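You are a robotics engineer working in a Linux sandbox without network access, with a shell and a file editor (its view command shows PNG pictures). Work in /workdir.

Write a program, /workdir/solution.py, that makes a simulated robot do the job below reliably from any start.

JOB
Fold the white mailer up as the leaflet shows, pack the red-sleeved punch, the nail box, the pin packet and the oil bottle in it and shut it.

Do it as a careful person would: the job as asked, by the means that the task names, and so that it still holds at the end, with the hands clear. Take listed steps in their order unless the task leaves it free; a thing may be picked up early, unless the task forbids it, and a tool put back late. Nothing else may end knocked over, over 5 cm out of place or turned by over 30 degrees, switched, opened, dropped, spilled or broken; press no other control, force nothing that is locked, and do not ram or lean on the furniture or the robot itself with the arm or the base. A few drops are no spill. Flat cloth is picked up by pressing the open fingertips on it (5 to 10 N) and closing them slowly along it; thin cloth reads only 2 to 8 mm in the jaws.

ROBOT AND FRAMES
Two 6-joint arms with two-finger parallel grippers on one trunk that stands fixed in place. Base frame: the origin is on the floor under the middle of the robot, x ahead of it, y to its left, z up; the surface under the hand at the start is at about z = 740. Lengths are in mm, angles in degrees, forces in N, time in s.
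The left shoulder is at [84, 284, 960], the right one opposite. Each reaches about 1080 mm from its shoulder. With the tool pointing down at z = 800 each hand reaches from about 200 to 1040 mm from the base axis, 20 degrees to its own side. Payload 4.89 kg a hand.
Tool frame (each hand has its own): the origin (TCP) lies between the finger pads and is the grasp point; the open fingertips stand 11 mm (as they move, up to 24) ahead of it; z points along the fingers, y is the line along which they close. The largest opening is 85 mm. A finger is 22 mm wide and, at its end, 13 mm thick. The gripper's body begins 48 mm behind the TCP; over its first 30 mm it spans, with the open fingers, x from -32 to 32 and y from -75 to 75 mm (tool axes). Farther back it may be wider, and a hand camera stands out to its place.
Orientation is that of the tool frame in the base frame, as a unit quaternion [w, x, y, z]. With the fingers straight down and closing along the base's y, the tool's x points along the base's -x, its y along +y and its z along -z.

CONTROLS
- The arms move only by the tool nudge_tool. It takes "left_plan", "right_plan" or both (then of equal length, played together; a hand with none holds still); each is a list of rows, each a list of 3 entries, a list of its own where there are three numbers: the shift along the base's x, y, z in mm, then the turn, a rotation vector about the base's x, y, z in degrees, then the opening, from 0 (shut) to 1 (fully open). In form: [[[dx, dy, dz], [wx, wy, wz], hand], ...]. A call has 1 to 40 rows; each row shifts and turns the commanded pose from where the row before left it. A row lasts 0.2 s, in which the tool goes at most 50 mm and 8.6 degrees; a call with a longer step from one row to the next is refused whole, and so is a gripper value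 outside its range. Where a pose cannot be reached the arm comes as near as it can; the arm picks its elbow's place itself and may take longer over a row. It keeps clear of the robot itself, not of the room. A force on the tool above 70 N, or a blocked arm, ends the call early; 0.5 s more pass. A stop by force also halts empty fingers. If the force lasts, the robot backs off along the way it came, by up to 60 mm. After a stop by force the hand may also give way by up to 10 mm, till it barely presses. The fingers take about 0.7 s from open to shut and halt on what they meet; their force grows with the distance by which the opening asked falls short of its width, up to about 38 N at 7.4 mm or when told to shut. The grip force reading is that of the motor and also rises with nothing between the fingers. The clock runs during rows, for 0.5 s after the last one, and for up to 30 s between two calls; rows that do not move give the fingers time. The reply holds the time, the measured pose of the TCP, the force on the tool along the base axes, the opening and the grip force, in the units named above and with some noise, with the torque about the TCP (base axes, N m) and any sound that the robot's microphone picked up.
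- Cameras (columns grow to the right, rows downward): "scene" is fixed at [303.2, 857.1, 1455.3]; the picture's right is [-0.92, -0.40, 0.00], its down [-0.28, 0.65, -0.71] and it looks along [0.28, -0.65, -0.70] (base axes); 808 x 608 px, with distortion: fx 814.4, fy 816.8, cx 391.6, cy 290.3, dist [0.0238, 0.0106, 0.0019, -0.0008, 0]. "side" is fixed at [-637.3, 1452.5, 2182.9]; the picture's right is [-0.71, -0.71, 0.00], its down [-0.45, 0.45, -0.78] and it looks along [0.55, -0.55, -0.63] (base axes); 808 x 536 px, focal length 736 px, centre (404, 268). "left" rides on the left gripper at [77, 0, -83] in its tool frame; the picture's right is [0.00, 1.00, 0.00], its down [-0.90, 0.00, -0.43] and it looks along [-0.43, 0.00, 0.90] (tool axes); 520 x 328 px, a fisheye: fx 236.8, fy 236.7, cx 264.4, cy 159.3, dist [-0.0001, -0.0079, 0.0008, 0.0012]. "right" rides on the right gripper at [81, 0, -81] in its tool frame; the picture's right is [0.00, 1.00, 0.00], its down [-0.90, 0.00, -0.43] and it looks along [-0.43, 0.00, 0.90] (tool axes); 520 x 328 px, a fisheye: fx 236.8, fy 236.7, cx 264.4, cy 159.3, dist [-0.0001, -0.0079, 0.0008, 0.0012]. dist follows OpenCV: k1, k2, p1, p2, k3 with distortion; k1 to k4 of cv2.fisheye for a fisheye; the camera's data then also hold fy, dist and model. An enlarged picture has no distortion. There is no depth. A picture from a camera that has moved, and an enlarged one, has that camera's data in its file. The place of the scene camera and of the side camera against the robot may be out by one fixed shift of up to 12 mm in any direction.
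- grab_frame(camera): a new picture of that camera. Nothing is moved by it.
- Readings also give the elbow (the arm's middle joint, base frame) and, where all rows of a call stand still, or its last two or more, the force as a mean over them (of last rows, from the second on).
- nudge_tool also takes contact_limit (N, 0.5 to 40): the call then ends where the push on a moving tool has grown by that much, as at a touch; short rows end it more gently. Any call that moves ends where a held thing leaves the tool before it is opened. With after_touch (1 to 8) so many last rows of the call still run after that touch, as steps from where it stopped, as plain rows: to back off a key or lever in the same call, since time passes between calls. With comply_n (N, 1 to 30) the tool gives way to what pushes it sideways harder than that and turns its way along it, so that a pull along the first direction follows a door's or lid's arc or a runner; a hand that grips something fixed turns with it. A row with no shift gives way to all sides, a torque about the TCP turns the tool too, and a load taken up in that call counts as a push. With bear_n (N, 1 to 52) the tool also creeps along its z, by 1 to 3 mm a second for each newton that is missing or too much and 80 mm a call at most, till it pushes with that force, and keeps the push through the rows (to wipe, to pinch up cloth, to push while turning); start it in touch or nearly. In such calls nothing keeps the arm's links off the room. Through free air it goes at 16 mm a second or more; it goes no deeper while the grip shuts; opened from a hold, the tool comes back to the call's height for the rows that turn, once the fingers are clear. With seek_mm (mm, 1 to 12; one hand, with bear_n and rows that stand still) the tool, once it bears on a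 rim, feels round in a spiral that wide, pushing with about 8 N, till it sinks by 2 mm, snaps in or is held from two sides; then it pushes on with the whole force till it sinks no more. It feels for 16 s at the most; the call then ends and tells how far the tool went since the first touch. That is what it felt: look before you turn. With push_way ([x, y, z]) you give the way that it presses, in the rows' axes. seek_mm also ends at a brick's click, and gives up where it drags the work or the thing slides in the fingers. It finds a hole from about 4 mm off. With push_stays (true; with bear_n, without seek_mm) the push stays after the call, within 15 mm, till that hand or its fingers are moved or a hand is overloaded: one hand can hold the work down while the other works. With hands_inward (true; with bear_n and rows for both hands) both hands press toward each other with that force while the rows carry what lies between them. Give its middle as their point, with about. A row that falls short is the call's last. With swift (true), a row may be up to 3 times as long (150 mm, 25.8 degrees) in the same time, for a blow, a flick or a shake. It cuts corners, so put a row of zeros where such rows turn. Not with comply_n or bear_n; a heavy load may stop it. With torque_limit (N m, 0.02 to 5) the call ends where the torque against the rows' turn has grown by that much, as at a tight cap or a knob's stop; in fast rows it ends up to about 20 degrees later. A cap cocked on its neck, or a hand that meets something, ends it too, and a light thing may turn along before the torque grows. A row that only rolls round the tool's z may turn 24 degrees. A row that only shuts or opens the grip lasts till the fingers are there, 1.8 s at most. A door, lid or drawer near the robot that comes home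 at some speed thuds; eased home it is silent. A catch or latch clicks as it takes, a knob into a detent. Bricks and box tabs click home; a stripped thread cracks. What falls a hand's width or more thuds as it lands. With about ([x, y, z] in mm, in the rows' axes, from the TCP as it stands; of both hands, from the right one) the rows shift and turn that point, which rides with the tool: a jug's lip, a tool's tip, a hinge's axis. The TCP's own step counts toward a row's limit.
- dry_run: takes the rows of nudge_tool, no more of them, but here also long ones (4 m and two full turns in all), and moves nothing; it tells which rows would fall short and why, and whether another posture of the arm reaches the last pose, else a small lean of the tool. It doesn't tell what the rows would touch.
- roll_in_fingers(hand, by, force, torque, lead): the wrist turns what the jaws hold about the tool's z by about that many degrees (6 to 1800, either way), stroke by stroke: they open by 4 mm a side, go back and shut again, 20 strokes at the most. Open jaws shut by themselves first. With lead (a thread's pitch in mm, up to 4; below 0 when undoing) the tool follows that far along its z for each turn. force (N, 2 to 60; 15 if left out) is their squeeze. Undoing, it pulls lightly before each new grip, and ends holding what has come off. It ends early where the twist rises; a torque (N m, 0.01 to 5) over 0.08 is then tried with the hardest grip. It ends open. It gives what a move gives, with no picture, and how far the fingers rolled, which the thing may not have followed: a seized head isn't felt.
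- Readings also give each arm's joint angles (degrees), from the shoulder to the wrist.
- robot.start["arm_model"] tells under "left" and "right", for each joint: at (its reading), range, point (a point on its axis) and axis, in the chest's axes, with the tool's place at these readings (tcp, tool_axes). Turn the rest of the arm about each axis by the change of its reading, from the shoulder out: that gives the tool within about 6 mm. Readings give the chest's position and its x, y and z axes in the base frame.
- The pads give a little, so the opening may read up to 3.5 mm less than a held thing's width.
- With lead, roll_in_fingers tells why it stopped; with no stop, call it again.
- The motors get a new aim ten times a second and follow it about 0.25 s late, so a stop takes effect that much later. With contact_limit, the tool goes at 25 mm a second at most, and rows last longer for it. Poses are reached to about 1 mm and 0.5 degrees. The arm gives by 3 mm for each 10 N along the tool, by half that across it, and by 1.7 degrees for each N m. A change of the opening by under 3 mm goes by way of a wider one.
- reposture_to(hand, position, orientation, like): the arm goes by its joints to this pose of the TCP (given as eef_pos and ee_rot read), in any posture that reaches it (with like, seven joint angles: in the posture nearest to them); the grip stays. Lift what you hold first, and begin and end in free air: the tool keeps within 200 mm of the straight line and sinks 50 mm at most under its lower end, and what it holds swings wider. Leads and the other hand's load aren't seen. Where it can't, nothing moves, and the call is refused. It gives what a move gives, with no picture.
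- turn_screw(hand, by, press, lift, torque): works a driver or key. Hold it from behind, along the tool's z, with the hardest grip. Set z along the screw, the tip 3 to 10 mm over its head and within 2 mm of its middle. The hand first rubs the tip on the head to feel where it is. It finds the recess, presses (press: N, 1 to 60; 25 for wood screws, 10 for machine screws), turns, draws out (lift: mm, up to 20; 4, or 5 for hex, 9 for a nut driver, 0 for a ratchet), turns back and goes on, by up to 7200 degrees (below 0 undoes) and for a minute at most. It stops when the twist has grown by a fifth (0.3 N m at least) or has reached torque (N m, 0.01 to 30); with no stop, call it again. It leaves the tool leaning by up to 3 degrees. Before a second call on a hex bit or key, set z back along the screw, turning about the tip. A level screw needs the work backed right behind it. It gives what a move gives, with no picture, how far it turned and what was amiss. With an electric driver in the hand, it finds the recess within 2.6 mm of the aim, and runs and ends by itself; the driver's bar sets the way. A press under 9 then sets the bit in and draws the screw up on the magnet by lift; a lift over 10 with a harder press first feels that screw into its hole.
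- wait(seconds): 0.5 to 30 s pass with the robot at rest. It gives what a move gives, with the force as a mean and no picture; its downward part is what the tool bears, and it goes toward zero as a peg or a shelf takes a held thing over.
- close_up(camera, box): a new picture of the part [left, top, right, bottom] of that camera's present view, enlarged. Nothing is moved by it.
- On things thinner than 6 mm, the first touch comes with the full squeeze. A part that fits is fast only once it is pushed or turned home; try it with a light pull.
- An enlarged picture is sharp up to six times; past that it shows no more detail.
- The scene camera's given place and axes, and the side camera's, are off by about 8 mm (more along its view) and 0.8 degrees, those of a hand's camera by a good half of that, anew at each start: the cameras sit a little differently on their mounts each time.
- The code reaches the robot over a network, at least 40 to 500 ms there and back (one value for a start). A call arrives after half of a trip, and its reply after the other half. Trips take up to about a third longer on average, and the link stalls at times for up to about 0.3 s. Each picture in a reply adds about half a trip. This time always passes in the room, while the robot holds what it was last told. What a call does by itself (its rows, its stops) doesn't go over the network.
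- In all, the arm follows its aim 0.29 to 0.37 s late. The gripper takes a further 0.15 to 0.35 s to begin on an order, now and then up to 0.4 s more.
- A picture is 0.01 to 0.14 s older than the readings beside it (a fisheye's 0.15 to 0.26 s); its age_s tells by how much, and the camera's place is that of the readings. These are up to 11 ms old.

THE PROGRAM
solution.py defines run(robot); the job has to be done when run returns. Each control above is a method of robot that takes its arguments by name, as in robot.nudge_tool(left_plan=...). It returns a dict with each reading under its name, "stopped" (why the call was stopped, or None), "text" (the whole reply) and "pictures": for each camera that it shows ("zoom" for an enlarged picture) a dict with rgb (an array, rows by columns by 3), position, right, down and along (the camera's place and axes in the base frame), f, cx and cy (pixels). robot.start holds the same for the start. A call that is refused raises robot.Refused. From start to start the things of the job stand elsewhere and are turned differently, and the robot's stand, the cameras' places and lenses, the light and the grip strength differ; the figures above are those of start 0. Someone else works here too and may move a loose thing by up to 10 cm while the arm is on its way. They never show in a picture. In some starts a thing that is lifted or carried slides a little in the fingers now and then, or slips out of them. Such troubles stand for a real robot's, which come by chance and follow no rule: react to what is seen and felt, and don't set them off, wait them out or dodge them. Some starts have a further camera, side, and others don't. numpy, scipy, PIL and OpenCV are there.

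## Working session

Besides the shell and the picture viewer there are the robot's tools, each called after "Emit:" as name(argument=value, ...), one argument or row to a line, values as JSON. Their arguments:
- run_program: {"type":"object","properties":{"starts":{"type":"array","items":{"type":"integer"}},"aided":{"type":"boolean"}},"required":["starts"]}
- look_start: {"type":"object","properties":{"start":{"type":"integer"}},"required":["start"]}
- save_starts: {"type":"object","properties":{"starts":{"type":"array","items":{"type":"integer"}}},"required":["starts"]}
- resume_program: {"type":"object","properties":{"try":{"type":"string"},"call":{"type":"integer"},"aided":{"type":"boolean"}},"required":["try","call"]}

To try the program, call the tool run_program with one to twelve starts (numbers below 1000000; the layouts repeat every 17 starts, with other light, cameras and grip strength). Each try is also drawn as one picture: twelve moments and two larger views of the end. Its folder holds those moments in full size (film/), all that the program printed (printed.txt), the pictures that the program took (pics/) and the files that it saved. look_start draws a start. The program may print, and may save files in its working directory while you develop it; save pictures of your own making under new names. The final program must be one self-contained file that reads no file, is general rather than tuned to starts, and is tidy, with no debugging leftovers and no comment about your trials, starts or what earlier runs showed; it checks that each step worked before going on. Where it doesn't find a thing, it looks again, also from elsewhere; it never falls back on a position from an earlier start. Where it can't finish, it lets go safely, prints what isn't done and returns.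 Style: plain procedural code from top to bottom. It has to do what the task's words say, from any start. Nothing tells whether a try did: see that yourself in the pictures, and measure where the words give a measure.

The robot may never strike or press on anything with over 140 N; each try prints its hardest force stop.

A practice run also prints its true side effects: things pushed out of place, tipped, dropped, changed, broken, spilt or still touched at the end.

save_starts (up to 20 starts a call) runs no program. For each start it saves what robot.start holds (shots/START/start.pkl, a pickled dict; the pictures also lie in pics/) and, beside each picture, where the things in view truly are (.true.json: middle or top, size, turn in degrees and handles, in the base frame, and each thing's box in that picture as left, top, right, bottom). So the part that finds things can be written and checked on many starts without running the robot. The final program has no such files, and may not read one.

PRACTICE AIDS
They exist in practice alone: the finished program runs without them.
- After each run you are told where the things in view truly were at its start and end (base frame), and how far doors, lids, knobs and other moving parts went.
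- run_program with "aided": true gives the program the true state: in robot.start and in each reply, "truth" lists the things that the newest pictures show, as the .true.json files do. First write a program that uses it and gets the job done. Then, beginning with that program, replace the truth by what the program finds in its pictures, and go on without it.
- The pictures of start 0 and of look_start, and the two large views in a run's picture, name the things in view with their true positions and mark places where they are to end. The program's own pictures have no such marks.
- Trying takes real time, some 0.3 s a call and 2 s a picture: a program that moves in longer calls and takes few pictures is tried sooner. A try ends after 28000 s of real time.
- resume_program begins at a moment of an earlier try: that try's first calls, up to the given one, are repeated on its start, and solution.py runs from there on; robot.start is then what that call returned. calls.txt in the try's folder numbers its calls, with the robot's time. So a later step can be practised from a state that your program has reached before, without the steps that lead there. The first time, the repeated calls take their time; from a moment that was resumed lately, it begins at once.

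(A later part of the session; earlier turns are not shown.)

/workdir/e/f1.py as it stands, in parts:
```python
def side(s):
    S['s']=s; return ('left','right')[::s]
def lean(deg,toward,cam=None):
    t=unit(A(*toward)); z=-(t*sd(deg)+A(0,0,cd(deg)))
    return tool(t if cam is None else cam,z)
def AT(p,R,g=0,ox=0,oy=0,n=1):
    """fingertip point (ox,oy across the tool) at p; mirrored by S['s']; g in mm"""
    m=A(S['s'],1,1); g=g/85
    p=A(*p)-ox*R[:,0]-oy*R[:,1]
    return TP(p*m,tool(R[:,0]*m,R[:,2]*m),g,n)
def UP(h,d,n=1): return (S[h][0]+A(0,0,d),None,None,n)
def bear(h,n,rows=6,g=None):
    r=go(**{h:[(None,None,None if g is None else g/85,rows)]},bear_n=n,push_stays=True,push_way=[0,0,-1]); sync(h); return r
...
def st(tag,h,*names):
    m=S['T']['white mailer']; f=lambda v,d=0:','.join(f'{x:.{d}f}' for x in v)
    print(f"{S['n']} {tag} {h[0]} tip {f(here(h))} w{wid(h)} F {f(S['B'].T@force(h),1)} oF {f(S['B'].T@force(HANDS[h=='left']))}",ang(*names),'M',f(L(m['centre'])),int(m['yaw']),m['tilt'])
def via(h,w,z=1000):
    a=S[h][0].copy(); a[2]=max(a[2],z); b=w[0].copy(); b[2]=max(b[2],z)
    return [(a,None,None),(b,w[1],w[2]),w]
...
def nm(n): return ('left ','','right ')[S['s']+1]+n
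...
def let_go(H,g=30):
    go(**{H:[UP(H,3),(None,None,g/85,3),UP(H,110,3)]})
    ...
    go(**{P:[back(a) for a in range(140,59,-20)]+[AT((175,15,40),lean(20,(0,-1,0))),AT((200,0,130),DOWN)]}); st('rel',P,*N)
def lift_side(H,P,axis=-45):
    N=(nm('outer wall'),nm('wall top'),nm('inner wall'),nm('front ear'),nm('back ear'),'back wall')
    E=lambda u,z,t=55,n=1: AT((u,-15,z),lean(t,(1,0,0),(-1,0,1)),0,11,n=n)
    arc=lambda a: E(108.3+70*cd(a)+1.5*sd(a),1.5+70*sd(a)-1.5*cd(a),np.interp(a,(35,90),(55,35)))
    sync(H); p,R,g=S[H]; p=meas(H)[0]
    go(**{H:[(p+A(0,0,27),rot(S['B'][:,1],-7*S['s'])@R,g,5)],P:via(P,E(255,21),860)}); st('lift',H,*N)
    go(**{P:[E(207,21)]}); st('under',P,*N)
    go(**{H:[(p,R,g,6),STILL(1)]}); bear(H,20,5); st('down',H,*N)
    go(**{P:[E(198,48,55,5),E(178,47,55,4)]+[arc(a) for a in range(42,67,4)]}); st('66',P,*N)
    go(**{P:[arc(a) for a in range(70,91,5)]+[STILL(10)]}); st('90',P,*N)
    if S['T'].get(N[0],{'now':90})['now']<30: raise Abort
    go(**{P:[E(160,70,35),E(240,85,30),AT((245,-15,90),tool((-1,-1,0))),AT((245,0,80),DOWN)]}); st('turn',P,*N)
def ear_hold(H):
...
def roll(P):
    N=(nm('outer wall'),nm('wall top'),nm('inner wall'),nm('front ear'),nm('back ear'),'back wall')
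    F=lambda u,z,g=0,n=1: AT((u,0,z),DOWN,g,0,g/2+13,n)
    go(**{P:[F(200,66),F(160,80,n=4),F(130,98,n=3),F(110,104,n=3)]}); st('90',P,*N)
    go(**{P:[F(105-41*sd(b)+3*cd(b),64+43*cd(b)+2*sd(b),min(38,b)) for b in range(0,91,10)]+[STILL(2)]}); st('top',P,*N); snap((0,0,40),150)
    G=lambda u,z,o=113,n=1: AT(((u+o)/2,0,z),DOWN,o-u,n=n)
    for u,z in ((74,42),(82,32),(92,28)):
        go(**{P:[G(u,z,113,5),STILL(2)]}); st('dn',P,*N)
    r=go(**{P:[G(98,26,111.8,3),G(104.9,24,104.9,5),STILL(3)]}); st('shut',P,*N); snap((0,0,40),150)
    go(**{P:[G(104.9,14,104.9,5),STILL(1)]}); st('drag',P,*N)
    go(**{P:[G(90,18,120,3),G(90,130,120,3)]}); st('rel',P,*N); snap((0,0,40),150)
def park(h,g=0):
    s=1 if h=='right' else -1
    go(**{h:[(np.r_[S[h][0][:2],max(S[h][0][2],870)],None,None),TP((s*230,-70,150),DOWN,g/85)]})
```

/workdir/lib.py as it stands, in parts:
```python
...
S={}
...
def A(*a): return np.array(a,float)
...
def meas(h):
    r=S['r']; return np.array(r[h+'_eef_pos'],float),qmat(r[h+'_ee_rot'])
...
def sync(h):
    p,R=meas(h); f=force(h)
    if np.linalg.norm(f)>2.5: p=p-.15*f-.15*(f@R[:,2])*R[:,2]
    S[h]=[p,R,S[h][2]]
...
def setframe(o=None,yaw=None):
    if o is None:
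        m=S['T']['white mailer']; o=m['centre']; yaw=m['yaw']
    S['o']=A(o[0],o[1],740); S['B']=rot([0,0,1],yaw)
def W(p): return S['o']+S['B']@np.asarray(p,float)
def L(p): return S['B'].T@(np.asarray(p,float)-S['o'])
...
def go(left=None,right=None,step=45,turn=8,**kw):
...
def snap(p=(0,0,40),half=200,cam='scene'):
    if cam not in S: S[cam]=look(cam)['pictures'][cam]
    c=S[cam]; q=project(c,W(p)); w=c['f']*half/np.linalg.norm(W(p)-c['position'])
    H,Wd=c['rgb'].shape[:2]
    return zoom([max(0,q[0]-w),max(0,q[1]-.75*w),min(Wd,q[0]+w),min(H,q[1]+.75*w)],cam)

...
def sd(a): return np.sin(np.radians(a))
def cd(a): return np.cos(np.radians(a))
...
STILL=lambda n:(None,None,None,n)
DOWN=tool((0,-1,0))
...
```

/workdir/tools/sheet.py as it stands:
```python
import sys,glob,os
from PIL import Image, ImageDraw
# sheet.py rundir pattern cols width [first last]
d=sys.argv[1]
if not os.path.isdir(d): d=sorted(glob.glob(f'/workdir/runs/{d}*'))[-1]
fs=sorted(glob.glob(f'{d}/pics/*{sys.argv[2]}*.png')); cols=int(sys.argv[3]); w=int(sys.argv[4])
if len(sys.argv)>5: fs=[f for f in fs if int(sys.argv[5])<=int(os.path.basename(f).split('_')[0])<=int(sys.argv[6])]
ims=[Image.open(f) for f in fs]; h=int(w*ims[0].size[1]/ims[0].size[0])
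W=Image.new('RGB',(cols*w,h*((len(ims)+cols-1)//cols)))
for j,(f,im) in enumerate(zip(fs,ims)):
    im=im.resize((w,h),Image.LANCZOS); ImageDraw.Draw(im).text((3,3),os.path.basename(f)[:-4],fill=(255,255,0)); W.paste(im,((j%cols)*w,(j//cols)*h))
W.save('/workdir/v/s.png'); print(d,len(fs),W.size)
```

Emit:
resume_program(
  try="029_start13",
  call=56,
  aided=true,
)

```text
start 13: the program ran to its end; ended at 258 s after 23 calls; force stops 0; side effects: set box is still touched; set box right back ear is still touched; set box right side is still touched; picture: runs/034_start13/film.png
truly, at the start (base frame, mm): white mailer middle [678.0, -26.0, 741.0], turned -70.0 degrees; red-sleeved punch middle [560.0, -279.0, 762.0], turned -135.0 degrees; white mailer inside top [682.0, -25.0, 743.0], turned -70.0 degrees; nail box middle [677.0, 343.0, 751.0], turned 31.0 degrees; pin packet middle [753.0, 247.0, 749.0], turned 126.0 degrees; oil bottle middle [860.0, 235.0, 749.0], turned 138.0 degrees; white mailer front wall middle [594.0, -57.0, 741.0], turned to 0.0 degrees (shut 90.0, open 0.0); white mailer right front ear middle [640.0, -179.0, 741.0], turned to -0.0 degrees (shut 90.0, open 0.0); punch rest middle [560.0, -279.0, 745.0], turned -135.0 degrees; white mailer right outer wall middle [726.0, -156.0, 741.0], turned to -0.0 degrees (shut 90.0, open 0.0); white mailer left front ear middle [550.0, 67.0, 741.0], turned to -0.0 degrees (shut 90.0, open 0.0); white mailer right wall top middle [738.0, -188.0, 741.0], turned to 0.0 degrees (shut 90.0, open 0.0); white mailer right inner wall middle [749.0, -220.0, 741.0], turned to 0.0 degrees (shut 90.0, open 0.0); leaflet middle [934.0, 509.0, 873.0], turned -91.0 degrees; white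 mailer left outer wall middle [630.0, 105.0, 741.0], turned to -0.0 degrees (shut 90.0, open 0.0); white mailer back wall middle [762.0, 5.0, 741.0], turned to -0.0 degrees (shut 90.0, open 0.0)
truly, at the end (base frame, mm): white mailer middle [588.0, 53.0, 741.0], turned -91.0 degrees; red-sleeved punch middle [560.0, -279.0, 762.0], turned -135.0 degrees; white mailer inside top [592.0, 53.0, 743.0], turned -91.0 degrees; nail box middle [677.0, 343.0, 751.0], turned 31.0 degrees; pin packet middle [753.0, 247.0, 749.0], turned 126.0 degrees; oil bottle middle [860.0, 235.0, 749.0], turned 138.0 degrees; white mailer right back ear middle [619.0, -53.0, 771.0], turned to 89.2 degrees (shut 90.0, open 0.0); white mailer right outer wall middle [585.0, -86.0, 741.0], turned to 0.0 degrees (shut 90.0, open 0.0); white mailer right front ear middle [549.0, -58.0, 773.0], turned to 74.8 degrees (shut 90.0, open 0.0); white mailer left lid wing middle [652.0, 171.0, 861.0], turned to 0.0 degrees (shut 90.0, open 0.0); white mailer right wall top middle [584.0, -120.0, 742.0], turned to 0.9 degrees (shut 90.0, open 0.0); white mailer left inner wall middle [591.0, 172.0, 811.0], turned to 40.5 degrees (shut 90.0, open 0.0); white mailer right lid wing middle [646.0, -68.0, 861.0], turned to 0.0 degrees (shut 90.0, open 0.0); white mailer right inner wall middle [584.0, -153.0, 742.0], turned to 0.6 degrees (shut 90.0, open 0.0); white mailer left wall top middle [591.0, 199.0, 792.0], turned to 57.2 degrees (shut 90.0, open 0.0); white mailer back wall middle [648.0, 52.0, 772.0], turned to 88.7 degrees (shut 90.0, open 0.0)
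truly, parts that move: white mailer front wall turns from 90 (shut) to 0 (open) degrees: 0 at the start, 0 to 0 on the way, 0 at the end; white mailer right front ear turns from 90 (shut) to 0 (open) degrees: -0 at the start, -0 to -0 on the way, -0 at the end; white mailer right outer wall turns from 90 (shut) to 0 (open) degrees: -0 at the start, -0 to -0 on the way, -0 at the end; white mailer left front ear turns from 90 (shut) to 0 (open) degrees: -0 at the start, -0 to -0 on the way, -0 at the end; white mailer right wall top turns from 90 (shut) to 0 (open) degrees: 0 at the start, 0 to 0 on the way, 0 at the end; white mailer right inner wall turns from 90 (shut) to 0 (open) degrees: 0 at the start, 0 to 0 on the way, 0 at the end; white mailer left outer wall turns from 90 (shut) to 0 (open) degrees: -0 at the start, -0 to -0 on the way, -0 at the end; white mailer back wall turns from 90 (shut) to 0 (open) degrees: -0 at the start, -0 to -0 on the way, -0 at the end
```

```bash
cd /workdir && ./lg && python3 tools/sheet.py 034 '*zoom' 3 600
```

```text
034_start13 08:43
1 lift r tip 30,-61,34 w2.6 F -0.3,0.3,0.0 oF -1,0,0 low=0.1 lwt=-0.5 liw=0.5 lfe=75.7 lbe=64.2? bw=79.9 M -3,-1,23 -90 9
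2 under l tip -215,-18,15 w0.1 F -4.4,0.8,0.3 oF 3,-1,0 low=0.9 lwt=-0.4 liw=0.5 lfe=75.7 lbe=64.3 bw=79.9 M -2,-1,22 -90 9
4 down r tip 31,-61,8 w2.6 F 2.8,-2.4,19.3 oF -1,1,-1 low=11.9 lwt=6.4 liw=5.6 lfe=75.7 lbe=64.3 bw=79.3 M -0,-1,2 -90 0
5 66 l tip -144,-16,60 w0.1 F -0.5,0.6,-0.2 oF 2,-3,20 low=67.1 lwt=5.8 liw=2.1 lfe=87.8 lbe=82.0 bw=79.3? M 0,0,2 -90 0
6 90 l tip -117,-15,68 w0.1 F -0.3,-0.1,0.4 oF 2,-2,21 low=89.8 lwt=5.5 liw=2.1 lfe=89.6 lbe=89.5 bw=79.3? M 0,0,2 -90 0
7 turn l tip -245,-1,82 w0.1 F -0.7,0.3,0.5 oF 1,-2,19 low=45.9 lwt=3.6 liw=1.3 lfe=89.6 lbe=89.5? bw=75.3 M 0,0,2 -90 0
9 ear r tip 107,30,14 w2.6 F -0.4,-0.5,-0.4 oF 0,0,0 bw=75.4 M 2,2,1 -90 0
11 ear r tip 107,25,7 w3.1 F 3.6,-4.0,20.9 oF -0,-0,2 bw=88.3 M 1,2,1 -91 0
12 90 l tip -122,-1,106 w0.1 F -0.5,0.9,0.5 oF 2,-5,20 low=85.6 lwt=6.0 liw=3.1 lfe=89.6? lbe=80.1? bw=88.3? M 0,0,2 -91 0
13 top l tip -96,-1,70 w38.1 F 0.8,2.0,3.2 oF 2,-4,21 low=90.3 lwt=69.4 liw=12.3 lfe=90.1 lbe=89.9 bw=88.3? M 0,0,1 -91 0
16 dn l tip -93,0,43 w38.8 F -0.6,0.6,2.9 oF 2,-3,20 low=90.3 lwt=97.7 liw=23.5 lfe=89.9 lbe=89.9 bw=88.3? M 0,0,1 -91 0
17 dn l tip -96,-0,35 w31.3 F 2.2,1.4,1.6 oF 3,-3,20 low=89.9 lwt=98.7 liw=43.2 lfe=89.6 lbe=89.6 bw=88.3? M 0,0,1 -91 0
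18 dn l tip -100,-1,32 w21.2 F 2.6,0.8,3.1 oF 2,-2,20 low=89.7 lwt=98.7 liw=60.9 lfe=89.5 lbe=89.5 bw=88.3? M 0,0,1 -91 0
19 shut l tip -102,-1,32 w18.4 F 8.5,0.0,12.3 oF 1,-1,20 low=89.0 lwt=91.3 liw=72.0 lfe=89.4 lbe=89.5 bw=88.3? M -1,-0,1 -91 0
21 drag l tip -102,-1,32 w18.0 F 7.6,-9.9,33.8 oF 0,0,19 low=89.0 lwt=90.4 liw=73.3 lfe=89.4 lbe=89.5 bw=88.3? M -1,-0,1 -91 0
22 rel l tip -105,-2,133 w30.0 F -0.6,0.6,0.7 oF 0,-1,20 low=89.0? lwt=57.2 liw=40.5 lfe=89.4? lbe=89.5? bw=88.7 M -1,-0,1 -91 0
/workdir/runs/034_start13 3 (1800, 452)
```

View /workdir/v/s.png

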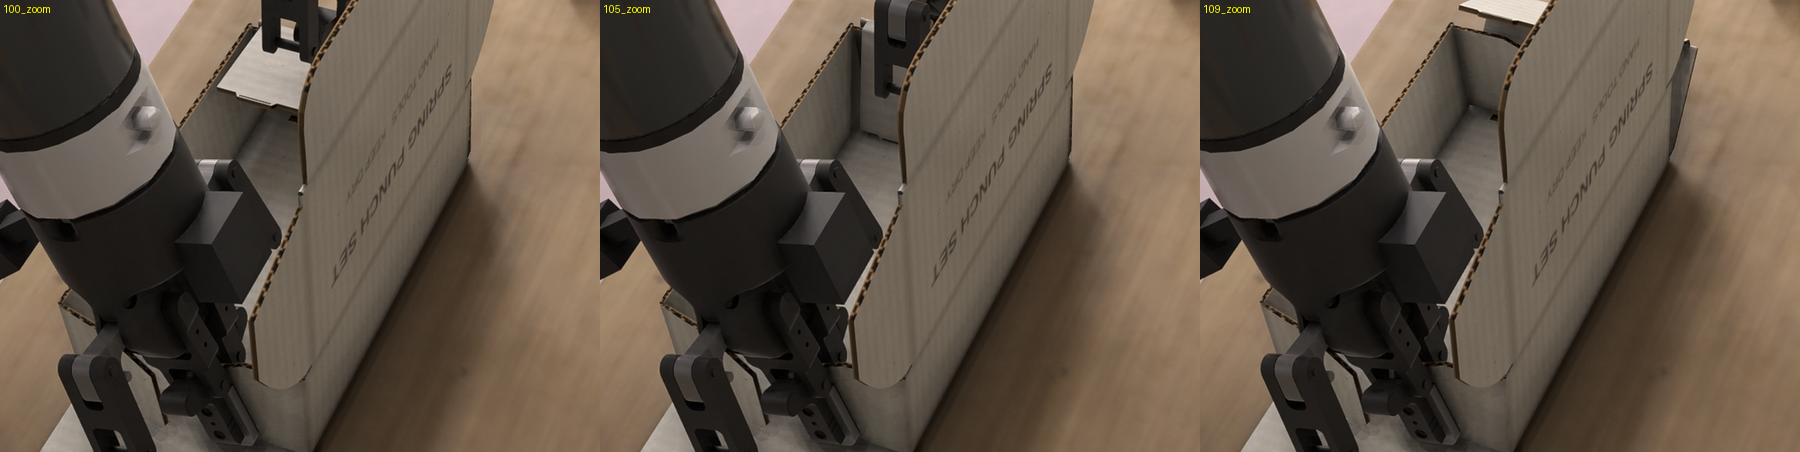

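```bash
cd /workdir
grep -n "" runs/034_start13/calls.txt | tail -24 | cut -d: -f2 | tr '\n' ';'
python3 - <<'E'
s=open('e/f1.py').read()
a=s.index("    for u,z in ((74,42)"); b=s.index('def park')
s=s[:a]+'''    go(**{P:[G(100-47*sd(t),62-47*cd(t),113) for t in range(75,24,-5)]+[G(82,17,112),STILL(2)]}); st('dn',P,*N)
    for u,z in ((90,21),(96,24),(100,26)):
        go(**{P:[G(u,z,110,4),STILL(2)]}); st('in',P,*N)
    r=go(**{P:[G(105,26,105,5),STILL(2)]}); st('shut',P,*N); snap((0,0,40),150)
    go(**{P:[G(105,19,105,5),STILL(1)]}); st('drag',P,*N)
    go(**{P:[G(90,22,120,3),G(90,130,120,3)]}); st('rel',P,*N); snap((0,0,40),150)
'''+s[b:]
open('e/f1.py','w').write(s)
E
cat > e/r1.py <<'E'
def main():
    setframe(); H,P=side(-1); S[H][2]=0
    roll(P)
E
./mk e/f1.py e/r1.py
```

```text
56 201.8 s nudge_tool;57 206.2 s nudge_tool;58 207.4 s nudge_tool;59 209.6 s nudge_tool;60 211.4 s nudge_tool;61 215.4 s nudge_tool;62 219.2 s nudge_tool;63 223.4 s nudge_tool;64 226.0 s nudge_tool;65 232.2 s nudge_tool;66 233.8 s nudge_tool;67 235.8 s nudge_tool;68 238.8 s nudge_tool;69 242.0 s nudge_tool;70 242.2 s grab_frame;71 242.5 s close_up;72 245.4 s nudge_tool;73 248.2 s nudge_tool;74 250.4 s nudge_tool;75 253.4 s nudge_tool;76 253.6 s close_up;77 255.7 s nudge_tool;78 257.7 s nudge_tool;79 257.9 s close_up;
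```

Emit:
resume_program(
  try="034_start13",
  call=67,
  aided=true,
)

```text
start 13: the program ran to its end; ended at 263 s after 13 calls; force stops 0; side effects: set box is still touched; set box right back ear is still touched; set box right side is still touched; picture: runs/035_start13/film.png
truly, at the start (base frame, mm): white mailer middle [678.0, -26.0, 741.0], turned -70.0 degrees; red-sleeved punch middle [560.0, -279.0, 762.0], turned -135.0 degrees; white mailer inside top [682.0, -25.0, 743.0], turned -70.0 degrees; nail box middle [677.0, 343.0, 751.0], turned 31.0 degrees; pin packet middle [753.0, 247.0, 749.0], turned 126.0 degrees; oil bottle middle [860.0, 235.0, 749.0], turned 138.0 degrees; white mailer front wall middle [594.0, -57.0, 741.0], turned to 0.0 degrees (shut 90.0, open 0.0); white mailer right front ear middle [640.0, -179.0, 741.0], turned to -0.0 degrees (shut 90.0, open 0.0); punch rest middle [560.0, -279.0, 745.0], turned -135.0 degrees; white mailer right outer wall middle [726.0, -156.0, 741.0], turned to -0.0 degrees (shut 90.0, open 0.0); white mailer left front ear middle [550.0, 67.0, 741.0], turned to -0.0 degrees (shut 90.0, open 0.0); white mailer right wall top middle [738.0, -188.0, 741.0], turned to 0.0 degrees (shut 90.0, open 0.0); white mailer right inner wall middle [749.0, -220.0, 741.0], turned to 0.0 degrees (shut 90.0, open 0.0); leaflet middle [934.0, 509.0, 873.0], turned -91.0 degrees; white mailer left outer wall middle [630.0, 105.0, 741.0], turned to -0.0 degrees (shut 90.0, open 0.0); white mailer back wall middle [762.0, 5.0, 741.0], turned to -0.0 degrees (shut 90.0, open 0.0)
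truly, at the end (base frame, mm): white mailer middle [589.0, 53.0, 741.0], turned -91.0 degrees; red-sleeved punch middle [560.0, -279.0, 762.0], turned -135.0 degrees; white mailer inside top [593.0, 53.0, 743.0], turned -91.0 degrees; nail box middle [677.0, 343.0, 751.0], turned 31.0 degrees; pin packet middle [753.0, 247.0, 749.0], turned 126.0 degrees; oil bottle middle [860.0, 235.0, 749.0], turned 138.0 degrees; white mailer right back ear middle [620.0, -53.0, 772.0], turned to 89.1 degrees (shut 90.0, open 0.0); white mailer right outer wall middle [586.0, -86.0, 741.0], turned to 0.0 degrees (shut 90.0, open 0.0); white mailer right front ear middle [550.0, -58.0, 773.0], turned to 74.8 degrees (shut 90.0, open 0.0); white mailer left lid wing middle [654.0, 171.0, 861.0], turned to 0.0 degrees (shut 90.0, open 0.0); white mailer right wall top middle [585.0, -120.0, 742.0], turned to 0.8 degrees (shut 90.0, open 0.0); white mailer left wall top middle [591.0, 158.0, 803.0], turned to 75.1 degrees (shut 90.0, open 0.0); white mailer right lid wing middle [648.0, -68.0, 861.0], turned to 0.0 degrees (shut 90.0, open 0.0); white mailer right inner wall middle [584.0, -153.0, 742.0], turned to 0.6 degrees (shut 90.0, open 0.0); white mailer back wall middle [649.0, 52.0, 772.0], turned to 88.1 degrees (shut 90.0, open 0.0); white mailer left inner wall middle [591.0, 154.0, 774.0], turned to 104.0 degrees (shut 90.0, open 0.0)
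truly, parts that move: white mailer front wall turns from 90 (shut) to 0 (open) degrees: 0 at the start, 0 to 0 on the way, 0 at the end; white mailer right front ear turns from 90 (shut) to 0 (open) degrees: -0 at the start, -0 to -0 on the way, -0 at the end; white mailer right outer wall turns from 90 (shut) to 0 (open) degrees: -0 at the start, -0 to -0 on the way, -0 at the end; white mailer left front ear turns from 90 (shut) to 0 (open) degrees: -0 at the start, -0 to -0 on the way, -0 at the end; white mailer right wall top turns from 90 (shut) to 0 (open) degrees: 0 at the start, 0 to 0 on the way, 0 at the end; white mailer right inner wall turns from 90 (shut) to 0 (open) degrees: 0 at the start, 0 to 0 on the way, 0 at the end; white mailer left outer wall turns from 90 (shut) to 0 (open) degrees: -0 at the start, -0 to -0 on the way, -0 at the end; white mailer back wall turns from 90 (shut) to 0 (open) degrees: -0 at the start, -0 to -0 on the way, -0 at the end
```

```bash
cd /workdir && ./lg && python3 tools/sheet.py 035 '*zoom' 3 600
```

```text
035_start13 08:47
1 90 l tip -126,1,105 w0.0 F 0.5,-0.5,-0.7 oF 2,-4,19 low=85.8 lwt=5.0 liw=3.0 lfe=89.5 bw=87.8? M 0,0,2 -91 0
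2 top l tip -97,-1,69 w38.3 F 0.2,1.4,2.1 oF 4,-5,20 low=90.3 lwt=73.0 liw=11.7 lfe=90.2 lbe=89.8 bw=87.8? M 0,0,1 -91 0
5 dn l tip -96,0,17 w30.4 F 2.1,-0.9,1.4 oF 3,-4,20 low=90.0 lwt=98.4 liw=57.5 lfe=89.6 lbe=89.6 bw=87.8? M 0,0,1 -91 0
6 in l tip -100,-1,20 w23.0 F 2.9,1.1,-1.0 oF 2,-4,21 low=89.0 lwt=91.4 liw=71.8 lfe=89.4 lbe=89.4 bw=87.8? M -1,-0,3 -91 1
7 in l tip -102,-0,24 w17.0 F 3.2,0.1,-1.4 oF 1,-3,21 low=89.1 lwt=76.7 liw=93.5 lfe=89.4 lbe=89.5 bw=87.8? M -1,-0,4 -91 1
8 in l tip -105,-2,25 w11.6 F -0.3,1.4,-2.2 oF 1,-4,20 low=89.8 lwt=69.6 liw=107.6 lfe=89.5 lbe=89.5 bw=87.8? M -1,-0,4 -91 2
9 shut l tip -106,1,25 w9.1 F -1.7,-1.1,-4.3 oF 1,-2,20 low=89.9 lwt=70.2 liw=109.9 lfe=89.6 lbe=89.6 bw=87.8? M -1,1,4 -91 1
11 drag l tip -106,0,19 w9.1 F -7.5,-2.4,1.9 oF -1,-1,20 low=90.2 lwt=71.1 liw=109.1 lfe=89.7 lbe=89.7 bw=87.8? M -1,1,1 -91 0
12 rel l tip -104,1,129 w30.3 F -0.8,-0.1,-0.7 oF 0,-0,20 low=90.2? lwt=75.0 liw=104.1 lfe=89.7? lbe=89.7? bw=88.1 M -1,1,1 -91 0
/workdir/runs/035_start13 3 (1800, 452)
```

```bash
cd /workdir && tail -8 runs/035_start13/calls.txt | tr '\n' ';'
python3 - <<'E'
s=open('e/f1.py').read()
a=s.index("    for u,z in ((90,21)"); b=s.index('def park')
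s=s[:a]+'''    go(**{P:[G(90,20.5,110,4),G(96,22.5,110,4),G(100,24,110,4),G(105,24,105,5),STILL(2)]}); st('shut',P,*N)
    go(**{P:[G(105,20,105,2),G(90,20,120,3),G(90,85,120,2)]}); st('rel',P,*N)
    seat(P)
def seat(P):
    N=(nm('outer wall'),nm('wall top'),nm('inner wall'),'back wall')
    go(**{P:[AT((103,0,85),DOWN,0,n=3),AT((103,0,70),DOWN,0,n=2),STILL(1)]})
    for n in (10,20): bear(P,n,6); st('seat',P,*N)
    go(**{P:[UP(P,30,2)]}); st('rel',P,*N)
def side_hold(H):
    R=lean(10,(0,-1,0))
    go(**{H:via(H,AT((-105,-15,85),R,34),850)+[AT((-105,0,20),R,34,n=3),AT((-105,0,20),R,0,n=4),STILL(2)]}); bear(H,20,5); st('sh',H,'back wall')
'''+s[b:]
s=s.replace("E=lambda u,z,t=55,n=1","E=lambda u,z,t=55,n=1").replace("def lift_side(H,P,axis=-45):","def lift_side(H,P,up=27):").replace("p+A(0,0,27)","p+A(0,0,up)")
open('e/f1.py','w').write(s)
E
cat > e/r1.py <<'E'
def main():
    setframe(); H,P=side(-1); S[H][2]=0
    seat(P); let_go(H); park(H); st('free',H,'back wall'); snap((0,0,40),150)
    H,P=side(1); setframe(); side_hold(H); setframe(); lift_side(H,P,18); roll(P); let_go(H,34); park(H); park(P); st('end',P,'front wall','back wall'); snap((0,0,40),150)
E
./mk e/f1.py e/r1.py; python3 tools/mock.py 'main()' 579,50,1 560,-40,1
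```

```text
73 248.9 s nudge_tool;74 251.5 s nudge_tool;75 254.2 s nudge_tool;76 257.0 s nudge_tool;77 257.1 s close_up;78 259.3 s nudge_tool;79 262.1 s nudge_tool;80 262.3 s close_up;== 579,50,1 27 calls
== 560,-40,1 27 calls
```

Emit:
resume_program(
  try="035_start13",
  call=80,
  aided=true,
)

```text
start 13: the program crashed; ended at 263 s after 0 calls; force stops 0; side effects: set box is still touched; set box right back ear is still touched; set box right side is still touched; picture: runs/036_start13/film.png
truly, at the start (base frame, mm): white mailer middle [678.0, -26.0, 741.0], turned -70.0 degrees; red-sleeved punch middle [560.0, -279.0, 762.0], turned -135.0 degrees; white mailer inside top [682.0, -25.0, 743.0], turned -70.0 degrees; nail box middle [677.0, 343.0, 751.0], turned 31.0 degrees; pin packet middle [753.0, 247.0, 749.0], turned 126.0 degrees; oil bottle middle [860.0, 235.0, 749.0], turned 138.0 degrees; white mailer front wall middle [594.0, -57.0, 741.0], turned to 0.0 degrees (shut 90.0, open 0.0); white mailer right front ear middle [640.0, -179.0, 741.0], turned to -0.0 degrees (shut 90.0, open 0.0); punch rest middle [560.0, -279.0, 745.0], turned -135.0 degrees; white mailer right outer wall middle [726.0, -156.0, 741.0], turned to -0.0 degrees (shut 90.0, open 0.0); white mailer left front ear middle [550.0, 67.0, 741.0], turned to -0.0 degrees (shut 90.0, open 0.0); white mailer right wall top middle [738.0, -188.0, 741.0], turned to 0.0 degrees (shut 90.0, open 0.0); white mailer right inner wall middle [749.0, -220.0, 741.0], turned to 0.0 degrees (shut 90.0, open 0.0); leaflet middle [934.0, 509.0, 873.0], turned -91.0 degrees; white mailer left outer wall middle [630.0, 105.0, 741.0], turned to -0.0 degrees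 (shut 90.0, open 0.0); white mailer back wall middle [762.0, 5.0, 741.0], turned to -0.0 degrees (shut 90.0, open 0.0)
truly, at the end (base frame, mm): white mailer middle [589.0, 53.0, 741.0], turned -91.0 degrees; red-sleeved punch middle [560.0, -279.0, 762.0], turned -135.0 degrees; white mailer inside top [593.0, 53.0, 743.0], turned -91.0 degrees; nail box middle [677.0, 343.0, 751.0], turned 31.0 degrees; pin packet middle [753.0, 247.0, 749.0], turned 126.0 degrees; oil bottle middle [860.0, 235.0, 749.0], turned 138.0 degrees; white mailer right back ear middle [620.0, -53.0, 772.0], turned to 89.1 degrees (shut 90.0, open 0.0); white mailer right outer wall middle [586.0, -86.0, 741.0], turned to 0.0 degrees (shut 90.0, open 0.0); white mailer right front ear middle [550.0, -58.0, 773.0], turned to 74.8 degrees (shut 90.0, open 0.0); white mailer left lid wing middle [654.0, 171.0, 861.0], turned to 0.0 degrees (shut 90.0, open 0.0); white mailer right wall top middle [585.0, -120.0, 742.0], turned to 0.8 degrees (shut 90.0, open 0.0); white mailer left wall top middle [591.0, 158.0, 803.0], turned to 75.5 degrees (shut 90.0, open 0.0); white mailer right lid wing middle [648.0, -68.0, 861.0], turned to 0.0 degrees (shut 90.0, open 0.0); white mailer right inner wall middle [584.0, -153.0, 742.0], turned to 0.6 degrees (shut 90.0, open 0.0); white mailer back wall middle [649.0, 52.0, 772.0], turned to 88.1 degrees (shut 90.0, open 0.0); white mailer left inner wall middle [591.0, 154.0, 774.0], turned to 103.6 degrees (shut 90.0, open 0.0)
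truly, parts that move: white mailer front wall turns from 90 (shut) to 0 (open) degrees: 0 at the start, 0 to 0 on the way, 0 at the end; white mailer right front ear turns from 90 (shut) to 0 (open) degrees: -0 at the start, -0 to -0 on the way, -0 at the end; white mailer right outer wall turns from 90 (shut) to 0 (open) degrees: -0 at the start, -0 to -0 on the way, -0 at the end; white mailer left front ear turns from 90 (shut) to 0 (open) degrees: -0 at the start, -0 to -0 on the way, -0 at the end; white mailer right wall top turns from 90 (shut) to 0 (open) degrees: 0 at the start, 0 to 0 on the way, 0 at the end; white mailer right inner wall turns from 90 (shut) to 0 (open) degrees: 0 at the start, 0 to 0 on the way, 0 at the end; white mailer left outer wall turns from 90 (shut) to 0 (open) degrees: -0 at the start, -0 to -0 on the way, -0 at the end; white mailer back wall turns from 90 (shut) to 0 (open) degrees: -0 at the start, -0 to -0 on the way, -0 at the end
Traceback (most recent call last):
  File "solution.py", line 170, in run
    init(robot)
    ~~~~^^^^^^^
  File "solution.py", line 21, in init
    S[h]=[0,0,robot.start[h+'_width']/85]; sync(h)
              ~~~~~~~~~~~^^^^^^^^^^^^
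KeyError: 'left_width'
```

```bash
cd /workdir && ./lg && python3 tools/sheet.py 036 '*zoom' 3 600
```

```text
036_start13 08:49
    ~~~~^^^^^^^
  File "solution.py", line 21, in init
    S[h]=[0,0,robot.start[h+'_width']/85]; sync(h)
              ~~~~~~~~~~~^^^^^^^^^^^^
KeyError: 'left_width'
/workdir/runs/036_start13 1 (1800, 452)cat: /workdir/runs/036_start13/log.txt: No such file or directory
```

View /workdir/v/s.png

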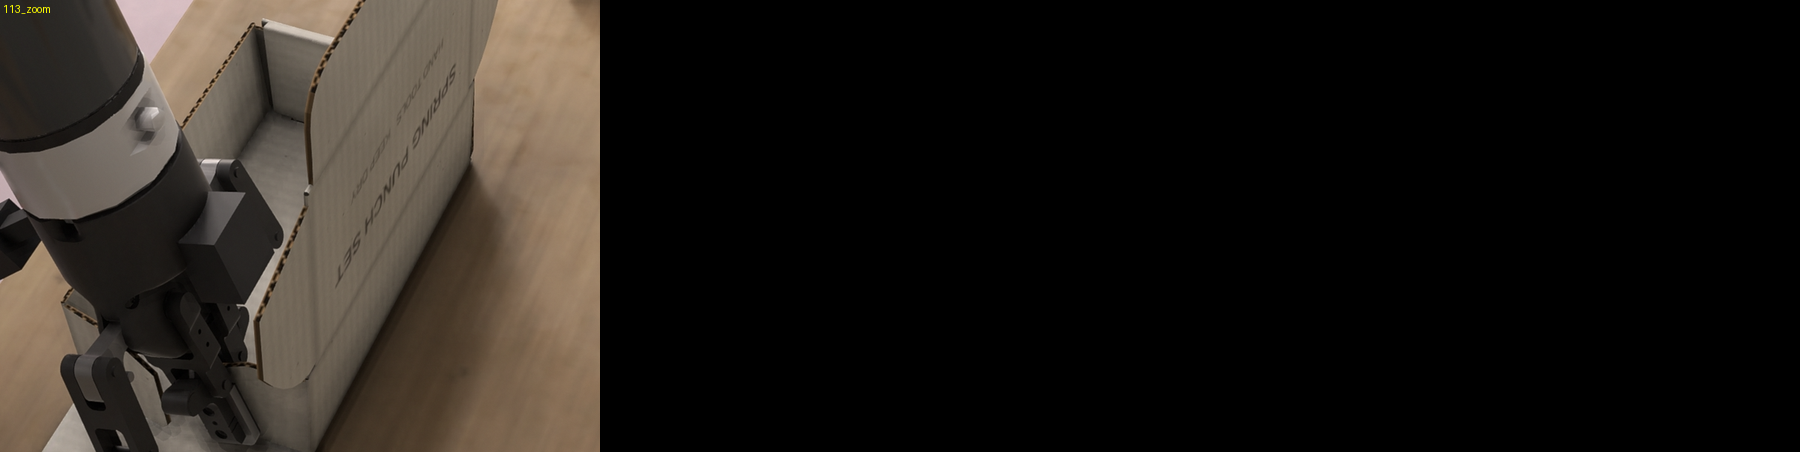

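Emit:
resume_program(
  try="035_start13",
  call=79,
  aided=true,
)

```text
start 13: the program ran to its end; ended at 351 s after 32 calls; force stops 0; side effects: none; picture: runs/037_start13/film.png
truly, at the start (base frame, mm): white mailer middle [678.0, -26.0, 741.0], turned -70.0 degrees; red-sleeved punch middle [560.0, -279.0, 762.0], turned -135.0 degrees; white mailer inside top [682.0, -25.0, 743.0], turned -70.0 degrees; nail box middle [677.0, 343.0, 751.0], turned 31.0 degrees; pin packet middle [753.0, 247.0, 749.0], turned 126.0 degrees; oil bottle middle [860.0, 235.0, 749.0], turned 138.0 degrees; white mailer front wall middle [594.0, -57.0, 741.0], turned to 0.0 degrees (shut 90.0, open 0.0); white mailer right front ear middle [640.0, -179.0, 741.0], turned to -0.0 degrees (shut 90.0, open 0.0); punch rest middle [560.0, -279.0, 745.0], turned -135.0 degrees; white mailer right outer wall middle [726.0, -156.0, 741.0], turned to -0.0 degrees (shut 90.0, open 0.0); white mailer left front ear middle [550.0, 67.0, 741.0], turned to -0.0 degrees (shut 90.0, open 0.0); white mailer right wall top middle [738.0, -188.0, 741.0], turned to 0.0 degrees (shut 90.0, open 0.0); white mailer right inner wall middle [749.0, -220.0, 741.0], turned to 0.0 degrees (shut 90.0, open 0.0); leaflet middle [934.0, 509.0, 873.0], turned -91.0 degrees; white mailer left outer wall middle [630.0, 105.0, 741.0], turned to -0.0 degrees (shut 90.0, open 0.0); white mailer back wall middle [762.0, 5.0, 741.0], turned to -0.0 degrees (shut 90.0, open 0.0)
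truly, at the end (base frame, mm): white mailer middle [589.0, 56.0, 741.0], turned -91.0 degrees; red-sleeved punch middle [577.0, -252.0, 762.0], turned -155.0 degrees; white mailer inside top [593.0, 56.0, 743.0], turned -91.0 degrees; nail box middle [677.0, 343.0, 751.0], turned 31.0 degrees; pin packet middle [753.0, 247.0, 749.0], turned 126.0 degrees; oil bottle middle [860.0, 235.0, 749.0], turned 138.0 degrees; white mailer right wall top middle [587.0, -92.0, 792.0], turned to 28.4 degrees (shut 90.0, open 0.0); white mailer right inner wall middle [588.0, -65.0, 809.0], turned to 74.5 degrees (shut 90.0, open 0.0); white mailer left wall top middle [590.0, 161.0, 802.0], turned to 91.1 degrees (shut 90.0, open 0.0); white mailer left lid wing middle [656.0, 175.0, 861.0], turned to 0.0 degrees (shut 90.0, open 0.0); white mailer left front ear middle [555.0, 161.0, 773.0], turned to 89.5 degrees (shut 90.0, open 0.0); white mailer right lid wing middle [654.0, -65.0, 861.0], turned to 0.0 degrees (shut 90.0, open 0.0); white mailer right front ear middle [553.0, -49.0, 773.0], turned to 90.1 degrees (shut 90.0, open 0.0); punch rest middle [562.0, -261.0, 745.0], turned -152.0 degrees; white mailer left outer wall middle [590.0, 164.0, 772.0], turned to 89.5 degrees (shut 90.0, open 0.0); white mailer right outer wall middle [588.0, -72.0, 765.0], turned to 50.9 degrees (shut 90.0, open 0.0)
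truly, parts that move: white mailer front wall turns from 90 (shut) to 0 (open) degrees: 0 at the start, 0 to 0 on the way, 0 at the end; white mailer right front ear turns from 90 (shut) to 0 (open) degrees: -0 at the start, -0 to -0 on the way, -0 at the end; white mailer right outer wall turns from 90 (shut) to 0 (open) degrees: -0 at the start, -0 to -0 on the way, -0 at the end; white mailer left front ear turns from 90 (shut) to 0 (open) degrees: -0 at the start, -0 to -0 on the way, -0 at the end; white mailer right wall top turns from 90 (shut) to 0 (open) degrees: 0 at the start, 0 to 0 on the way, 0 at the end; white mailer right inner wall turns from 90 (shut) to 0 (open) degrees: 0 at the start, 0 to 0 on the way, 0 at the end; white mailer left outer wall turns from 90 (shut) to 0 (open) degrees: -0 at the start, -0 to -0 on the way, -0 at the end; white mailer back wall turns from 90 (shut) to 0 (open) degrees: -0 at the start, -0 to -0 on the way, -0 at the end
```

```bash
cd /workdir && ./lg && python3 tools/sheet.py 037 '*zoom' 3 600
```

```text
037_start13 08:54
   TXT 2 heard: click, click
2 seat l tip -104,0,65 w0.0 F 0.2,-4.1,9.1 oF -1,-1,19 low=89.6 lwt=81.4 liw=97.8 bw=88.1? M 0,0,1 -91 0
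3 seat l tip -102,1,63 w0.0 F 0.4,-4.3,20.3 oF -0,-1,18 low=89.8 lwt=92.4 liw=88.1 bw=88.1? M 0,0,1 -91 0
4 rel l tip -104,0,84 w0.0 F 1.4,0.1,0.6 oF 0,-1,21 low=89.5 lwt=91.3 liw=88.1 bw=88.1? M 0,0,1 -91 0
6 free r tip 231,-67,150 w0.1 F 0.4,0.3,-0.1 oF -0,0,-1 bw=87.8 M 0,0,1 -91 0
10 sh l tip -107,0,16 w9.6 F -0.9,-4.8,16.7 oF -0,0,1 bw=87.8 M -2,-1,1 -91 0
11 lift l tip -103,-1,30 w9.1 F 0.6,-0.4,-1.6 oF -1,-1,11 row=0.0? rwt=0.8 riw=0.6 rfe=74.8? rbe=83.4? bw=87.8? M 4,-1,29 -91 7
12 under r tip 213,-15,9 w0.1 F 0.6,-0.5,2.1 oF -2,0,-1 row=0.2 rwt=0.8 riw=0.6 rfe=74.8? rbe=83.4? bw=87.8? M 4,-1,29 -91 7
14 down l tip -104,-1,15 w9.1 F -2.0,-4.2,19.6 oF 1,2,0 row=9.8 rwt=5.1 riw=4.5 rfe=74.8? rbe=83.4? bw=87.8? M 1,-1,3 -91 1
15 66 r tip 147,-16,55 w0.1 F 3.9,0.8,2.7 oF -10,0,20 row=90.4 rwt=-23.1 riw=-45.0 rfe=90.0 rbe=90.0 bw=87.8? M -3,-0,1 -91 0
16 90 r tip 125,-15,73 w0.1 F 18.3,-3.0,25.3 oF -11,0,20 row=92.4 rwt=12.5 riw=-55.4 rfe=123.6 rbe=90.0? bw=87.8? M -3,1,1 -91 0
17 turn r tip 246,-3,78 w0.1 F 0.2,0.2,0.4 oF -5,-1,20 row=92.4? rwt=-0.1 riw=-25.0 rfe=123.6? rbe=90.0? bw=87.8? M -2,1,1 -91 0
18 90 r tip 125,-1,101 w0.1 F 0.9,0.6,-0.1 oF -5,-1,20 row=90.4 rwt=6.7 riw=-12.4 rfe=90.6 rbe=90.0? bw=87.8? M -1,1,2 -91 0
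19 top r tip 97,-3,66 w38.7 F 1.2,-0.3,3.2 oF -5,1,20 row=90.4 rwt=19.6 riw=81.5 rfe=90.2 rbe=90.0 bw=87.8? M -1,1,1 -91 0
21 dn r tip 97,-0,16 w30.7 F -2.1,-1.3,2.2 oF -4,2,18 row=90.4 rwt=22.8 riw=134.6 rfe=89.9 rbe=90.1 bw=87.8? M -1,2,1 -91 0
23 shut r tip 106,-1,21 w9.4 F 5.8,0.3,-5.8 oF -4,1,20 row=90.4 rwt=58.0 riw=121.5 rfe=89.9 rbe=89.9 bw=87.8? M 1,2,6 -90 2
24 rel r tip 104,1,88 w29.9 F 0.3,-0.3,0.0 oF -0,0,19 row=90.4? rwt=28.4 riw=74.7 rfe=88.2 rbe=85.0 bw=87.8? M 1,2,2 -91 0
26 seat r tip 99,2,64 w0.0 F -2.8,-3.1,8.9 oF 0,1,20 row=51.2 rwt=31.1 riw=88.9 bw=87.8? M 1,2,1 -91 0
27 seat r tip 97,1,64 w0.0 F -1.8,-6.7,22.8 oF -0,2,16 row=52.5 rwt=29.2 riw=90.9 bw=87.8? M 1,2,1 -91 0
28 rel r tip 100,0,84 w0.0 F 0.2,-0.4,0.0 oF 1,1,19 row=52.5? rwt=28.5 riw=74.7 bw=87.8? M 1,2,2 -91 0
31 end r tip 235,-71,147 w0.0 F 0.3,0.5,0.6 oF -1,-0,1 fw=85.6? bw=86.4? M -1,1,1 -91 0
/workdir/runs/037_start13 3 (1800, 452)
```

View /workdir/v/s.png

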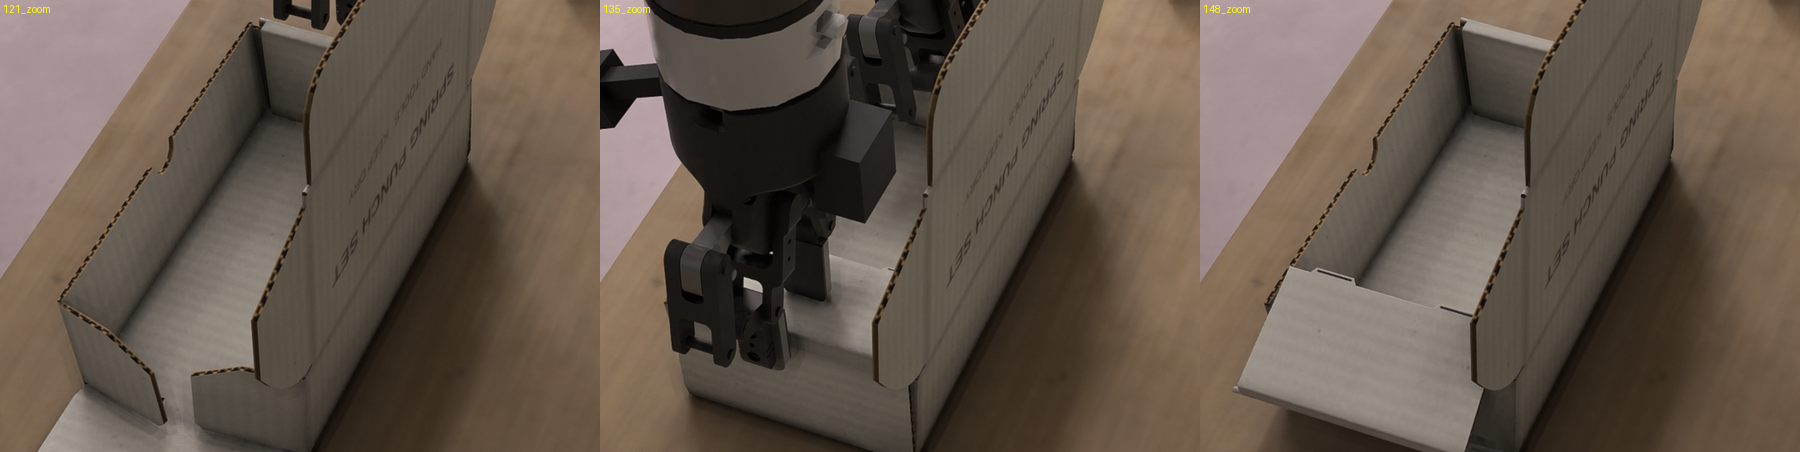

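```bash
cd /workdir && sed -n '78,92p' runs/037_start13/calls.txt | tr '\n' ';'
python3 - <<'E'
s=open('e/f1.py').read()
s=s.replace("arc=lambda a: E(108.3+70*cd(a)+1.5*sd(a),1.5+70*sd(a)-1.5*cd(a),np.interp(a,(35,90),(55,35)))","arc=lambda a: E(108.3+78*cd(a)+1.5*sd(a),1.5+78*sd(a)-1.5*cd(a),np.interp(a,(60,90),(55,40)))")
s=s.replace("[E(198,48,55,5),E(178,47,55,4)]+[arc(a) for a in range(42,67,4)]","[E(202,48,55,5),E(185,50,55,4)]+[arc(a) for a in range(42,67,4)]")
s=s.replace("E(207,21)","E(210,21)").replace("E(160,70,35),E(240,85,30)","E(160,75,40),E(240,85,30)")
s=s.replace("F(130,98,n=3),F(110,104,n=3)]","F(130,92,n=3),F(110,96,n=3)]").replace("F(105-41*sd(b)+3*cd(b),64+43*cd(b)+2*sd(b),min(38,b))","F(105-(33+b/12)*sd(b)+3*cd(b),64+33*cd(b)+2*sd(b),min(38,b))")
s+='''def carry(H,x,y):
    sync(H); p,R,g=S[H]; p=meas(H)[0]; q=L(p); Q=S['B'].T@R
    setframe((x,y),-90)
    go(**{H:[(p+A(0,0,8),R,g,2),(W(q)+A(0,0,8),S['B']@Q,g,3),(W(q),None,g,2),STILL(1)]},step=20); bear(H,20,4)
'''
open('e/f1.py','w').write(s)
E
cat > e/r1.py <<'E'
def main():
    H,P=side(1); setframe(); side_hold(H); setframe(); carry(H,580,150); setframe(); lift_side(H,P,18); roll(P); let_go(H,34); park(H); park(P); st('end',P,'front wall','back wall'); snap((0,0,40),150)
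E
./mk e/f1.py e/r1.py; python3 tools/mock.py 'main()' 579,50,1
```

```text
78 258.8 s nudge_tool;79 262.4 s nudge_tool;80 264.3 s nudge_tool;81 266.3 s nudge_tool;82 268.3 s nudge_tool;83 269.5 s nudge_tool;84 286.9 s nudge_tool;85 288.9 s nudge_tool;86 289.1 s grab_frame;87 289.4 s close_up;88 294.5 s nudge_tool;89 296.3 s nudge_tool;90 300.7 s nudge_tool;91 301.9 s nudge_tool;92 304.1 s nudge_tool;== 579,50,1 23 calls
```

Emit:
resume_program(
  try="037_start13",
  call=85,
  aided=true,
)

```text
start 13: the program ran to its end; ended at 346 s after 26 calls; force stops 0; side effects: none; picture: runs/038_start13/film.png
truly, at the start (base frame, mm): white mailer middle [678.0, -26.0, 741.0], turned -70.0 degrees; red-sleeved punch middle [560.0, -279.0, 762.0], turned -135.0 degrees; white mailer inside top [682.0, -25.0, 743.0], turned -70.0 degrees; nail box middle [677.0, 343.0, 751.0], turned 31.0 degrees; pin packet middle [753.0, 247.0, 749.0], turned 126.0 degrees; oil bottle middle [860.0, 235.0, 749.0], turned 138.0 degrees; white mailer front wall middle [594.0, -57.0, 741.0], turned to 0.0 degrees (shut 90.0, open 0.0); white mailer right front ear middle [640.0, -179.0, 741.0], turned to -0.0 degrees (shut 90.0, open 0.0); punch rest middle [560.0, -279.0, 745.0], turned -135.0 degrees; white mailer right outer wall middle [726.0, -156.0, 741.0], turned to -0.0 degrees (shut 90.0, open 0.0); white mailer left front ear middle [550.0, 67.0, 741.0], turned to -0.0 degrees (shut 90.0, open 0.0); white mailer right wall top middle [738.0, -188.0, 741.0], turned to 0.0 degrees (shut 90.0, open 0.0); white mailer right inner wall middle [749.0, -220.0, 741.0], turned to 0.0 degrees (shut 90.0, open 0.0); leaflet middle [934.0, 509.0, 873.0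], turned -91.0 degrees; white mailer left outer wall middle [630.0, 105.0, 741.0], turned to -0.0 degrees (shut 90.0, open 0.0); white mailer back wall middle [762.0, 5.0, 741.0], turned to -0.0 degrees (shut 90.0, open 0.0)
truly, at the end (base frame, mm): white mailer middle [578.0, 151.0, 741.0], turned -90.0 degrees; red-sleeved punch middle [560.0, -279.0, 762.0], turned -135.0 degrees; white mailer inside top [582.0, 151.0, 743.0], turned -90.0 degrees; nail box middle [677.0, 343.0, 751.0], turned 31.0 degrees; pin packet middle [753.0, 247.0, 749.0], turned 126.0 degrees; oil bottle middle [860.0, 235.0, 749.0], turned 138.0 degrees; white mailer left wall top middle [578.0, 256.0, 802.0], turned to 90.8 degrees (shut 90.0, open 0.0); white mailer left lid wing middle [641.0, 270.0, 861.0], turned to 0.0 degrees (shut 90.0, open 0.0); white mailer right wall top middle [578.0, 45.0, 802.0], turned to 90.5 degrees (shut 90.0, open 0.0); white mailer right lid wing middle [641.0, 31.0, 861.0], turned to 0.0 degrees (shut 90.0, open 0.0); white mailer left front ear middle [543.0, 256.0, 773.0], turned to 89.5 degrees (shut 90.0, open 0.0); white mailer right front ear middle [542.0, 45.0, 773.0], turned to 89.5 degrees (shut 90.0, open 0.0); white mailer left outer wall middle [578.0, 259.0, 772.0], turned to 89.5 degrees (shut 90.0, open 0.0); white mailer right outer wall middle [578.0, 42.0, 772.0], turned to 89.5 degrees (shut 90.0, open 0.0); white mailer left inner wall middle [578.0, 252.0, 772.0], turned to 88.5 degrees (shut 90.0, open 0.0); white mailer right inner wall middle [578.0, 49.0, 772.0], turned to 88.8 degrees (shut 90.0, open 0.0)
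truly, parts that move: white mailer front wall turns from 90 (shut) to 0 (open) degrees: 0 at the start, 0 to 0 on the way, 0 at the end; white mailer right front ear turns from 90 (shut) to 0 (open) degrees: -0 at the start, -0 to -0 on the way, -0 at the end; white mailer right outer wall turns from 90 (shut) to 0 (open) degrees: -0 at the start, -0 to -0 on the way, -0 at the end; white mailer left front ear turns from 90 (shut) to 0 (open) degrees: -0 at the start, -0 to -0 on the way, -0 at the end; white mailer right wall top turns from 90 (shut) to 0 (open) degrees: 0 at the start, 0 to 0 on the way, 0 at the end; white mailer right inner wall turns from 90 (shut) to 0 (open) degrees: 0 at the start, 0 to 0 on the way, 0 at the end; white mailer left outer wall turns from 90 (shut) to 0 (open) degrees: -0 at the start, -0 to -0 on the way, -0 at the end; white mailer back wall turns from 90 (shut) to 0 (open) degrees: -0 at the start, -0 to -0 on the way, -0 at the end
```

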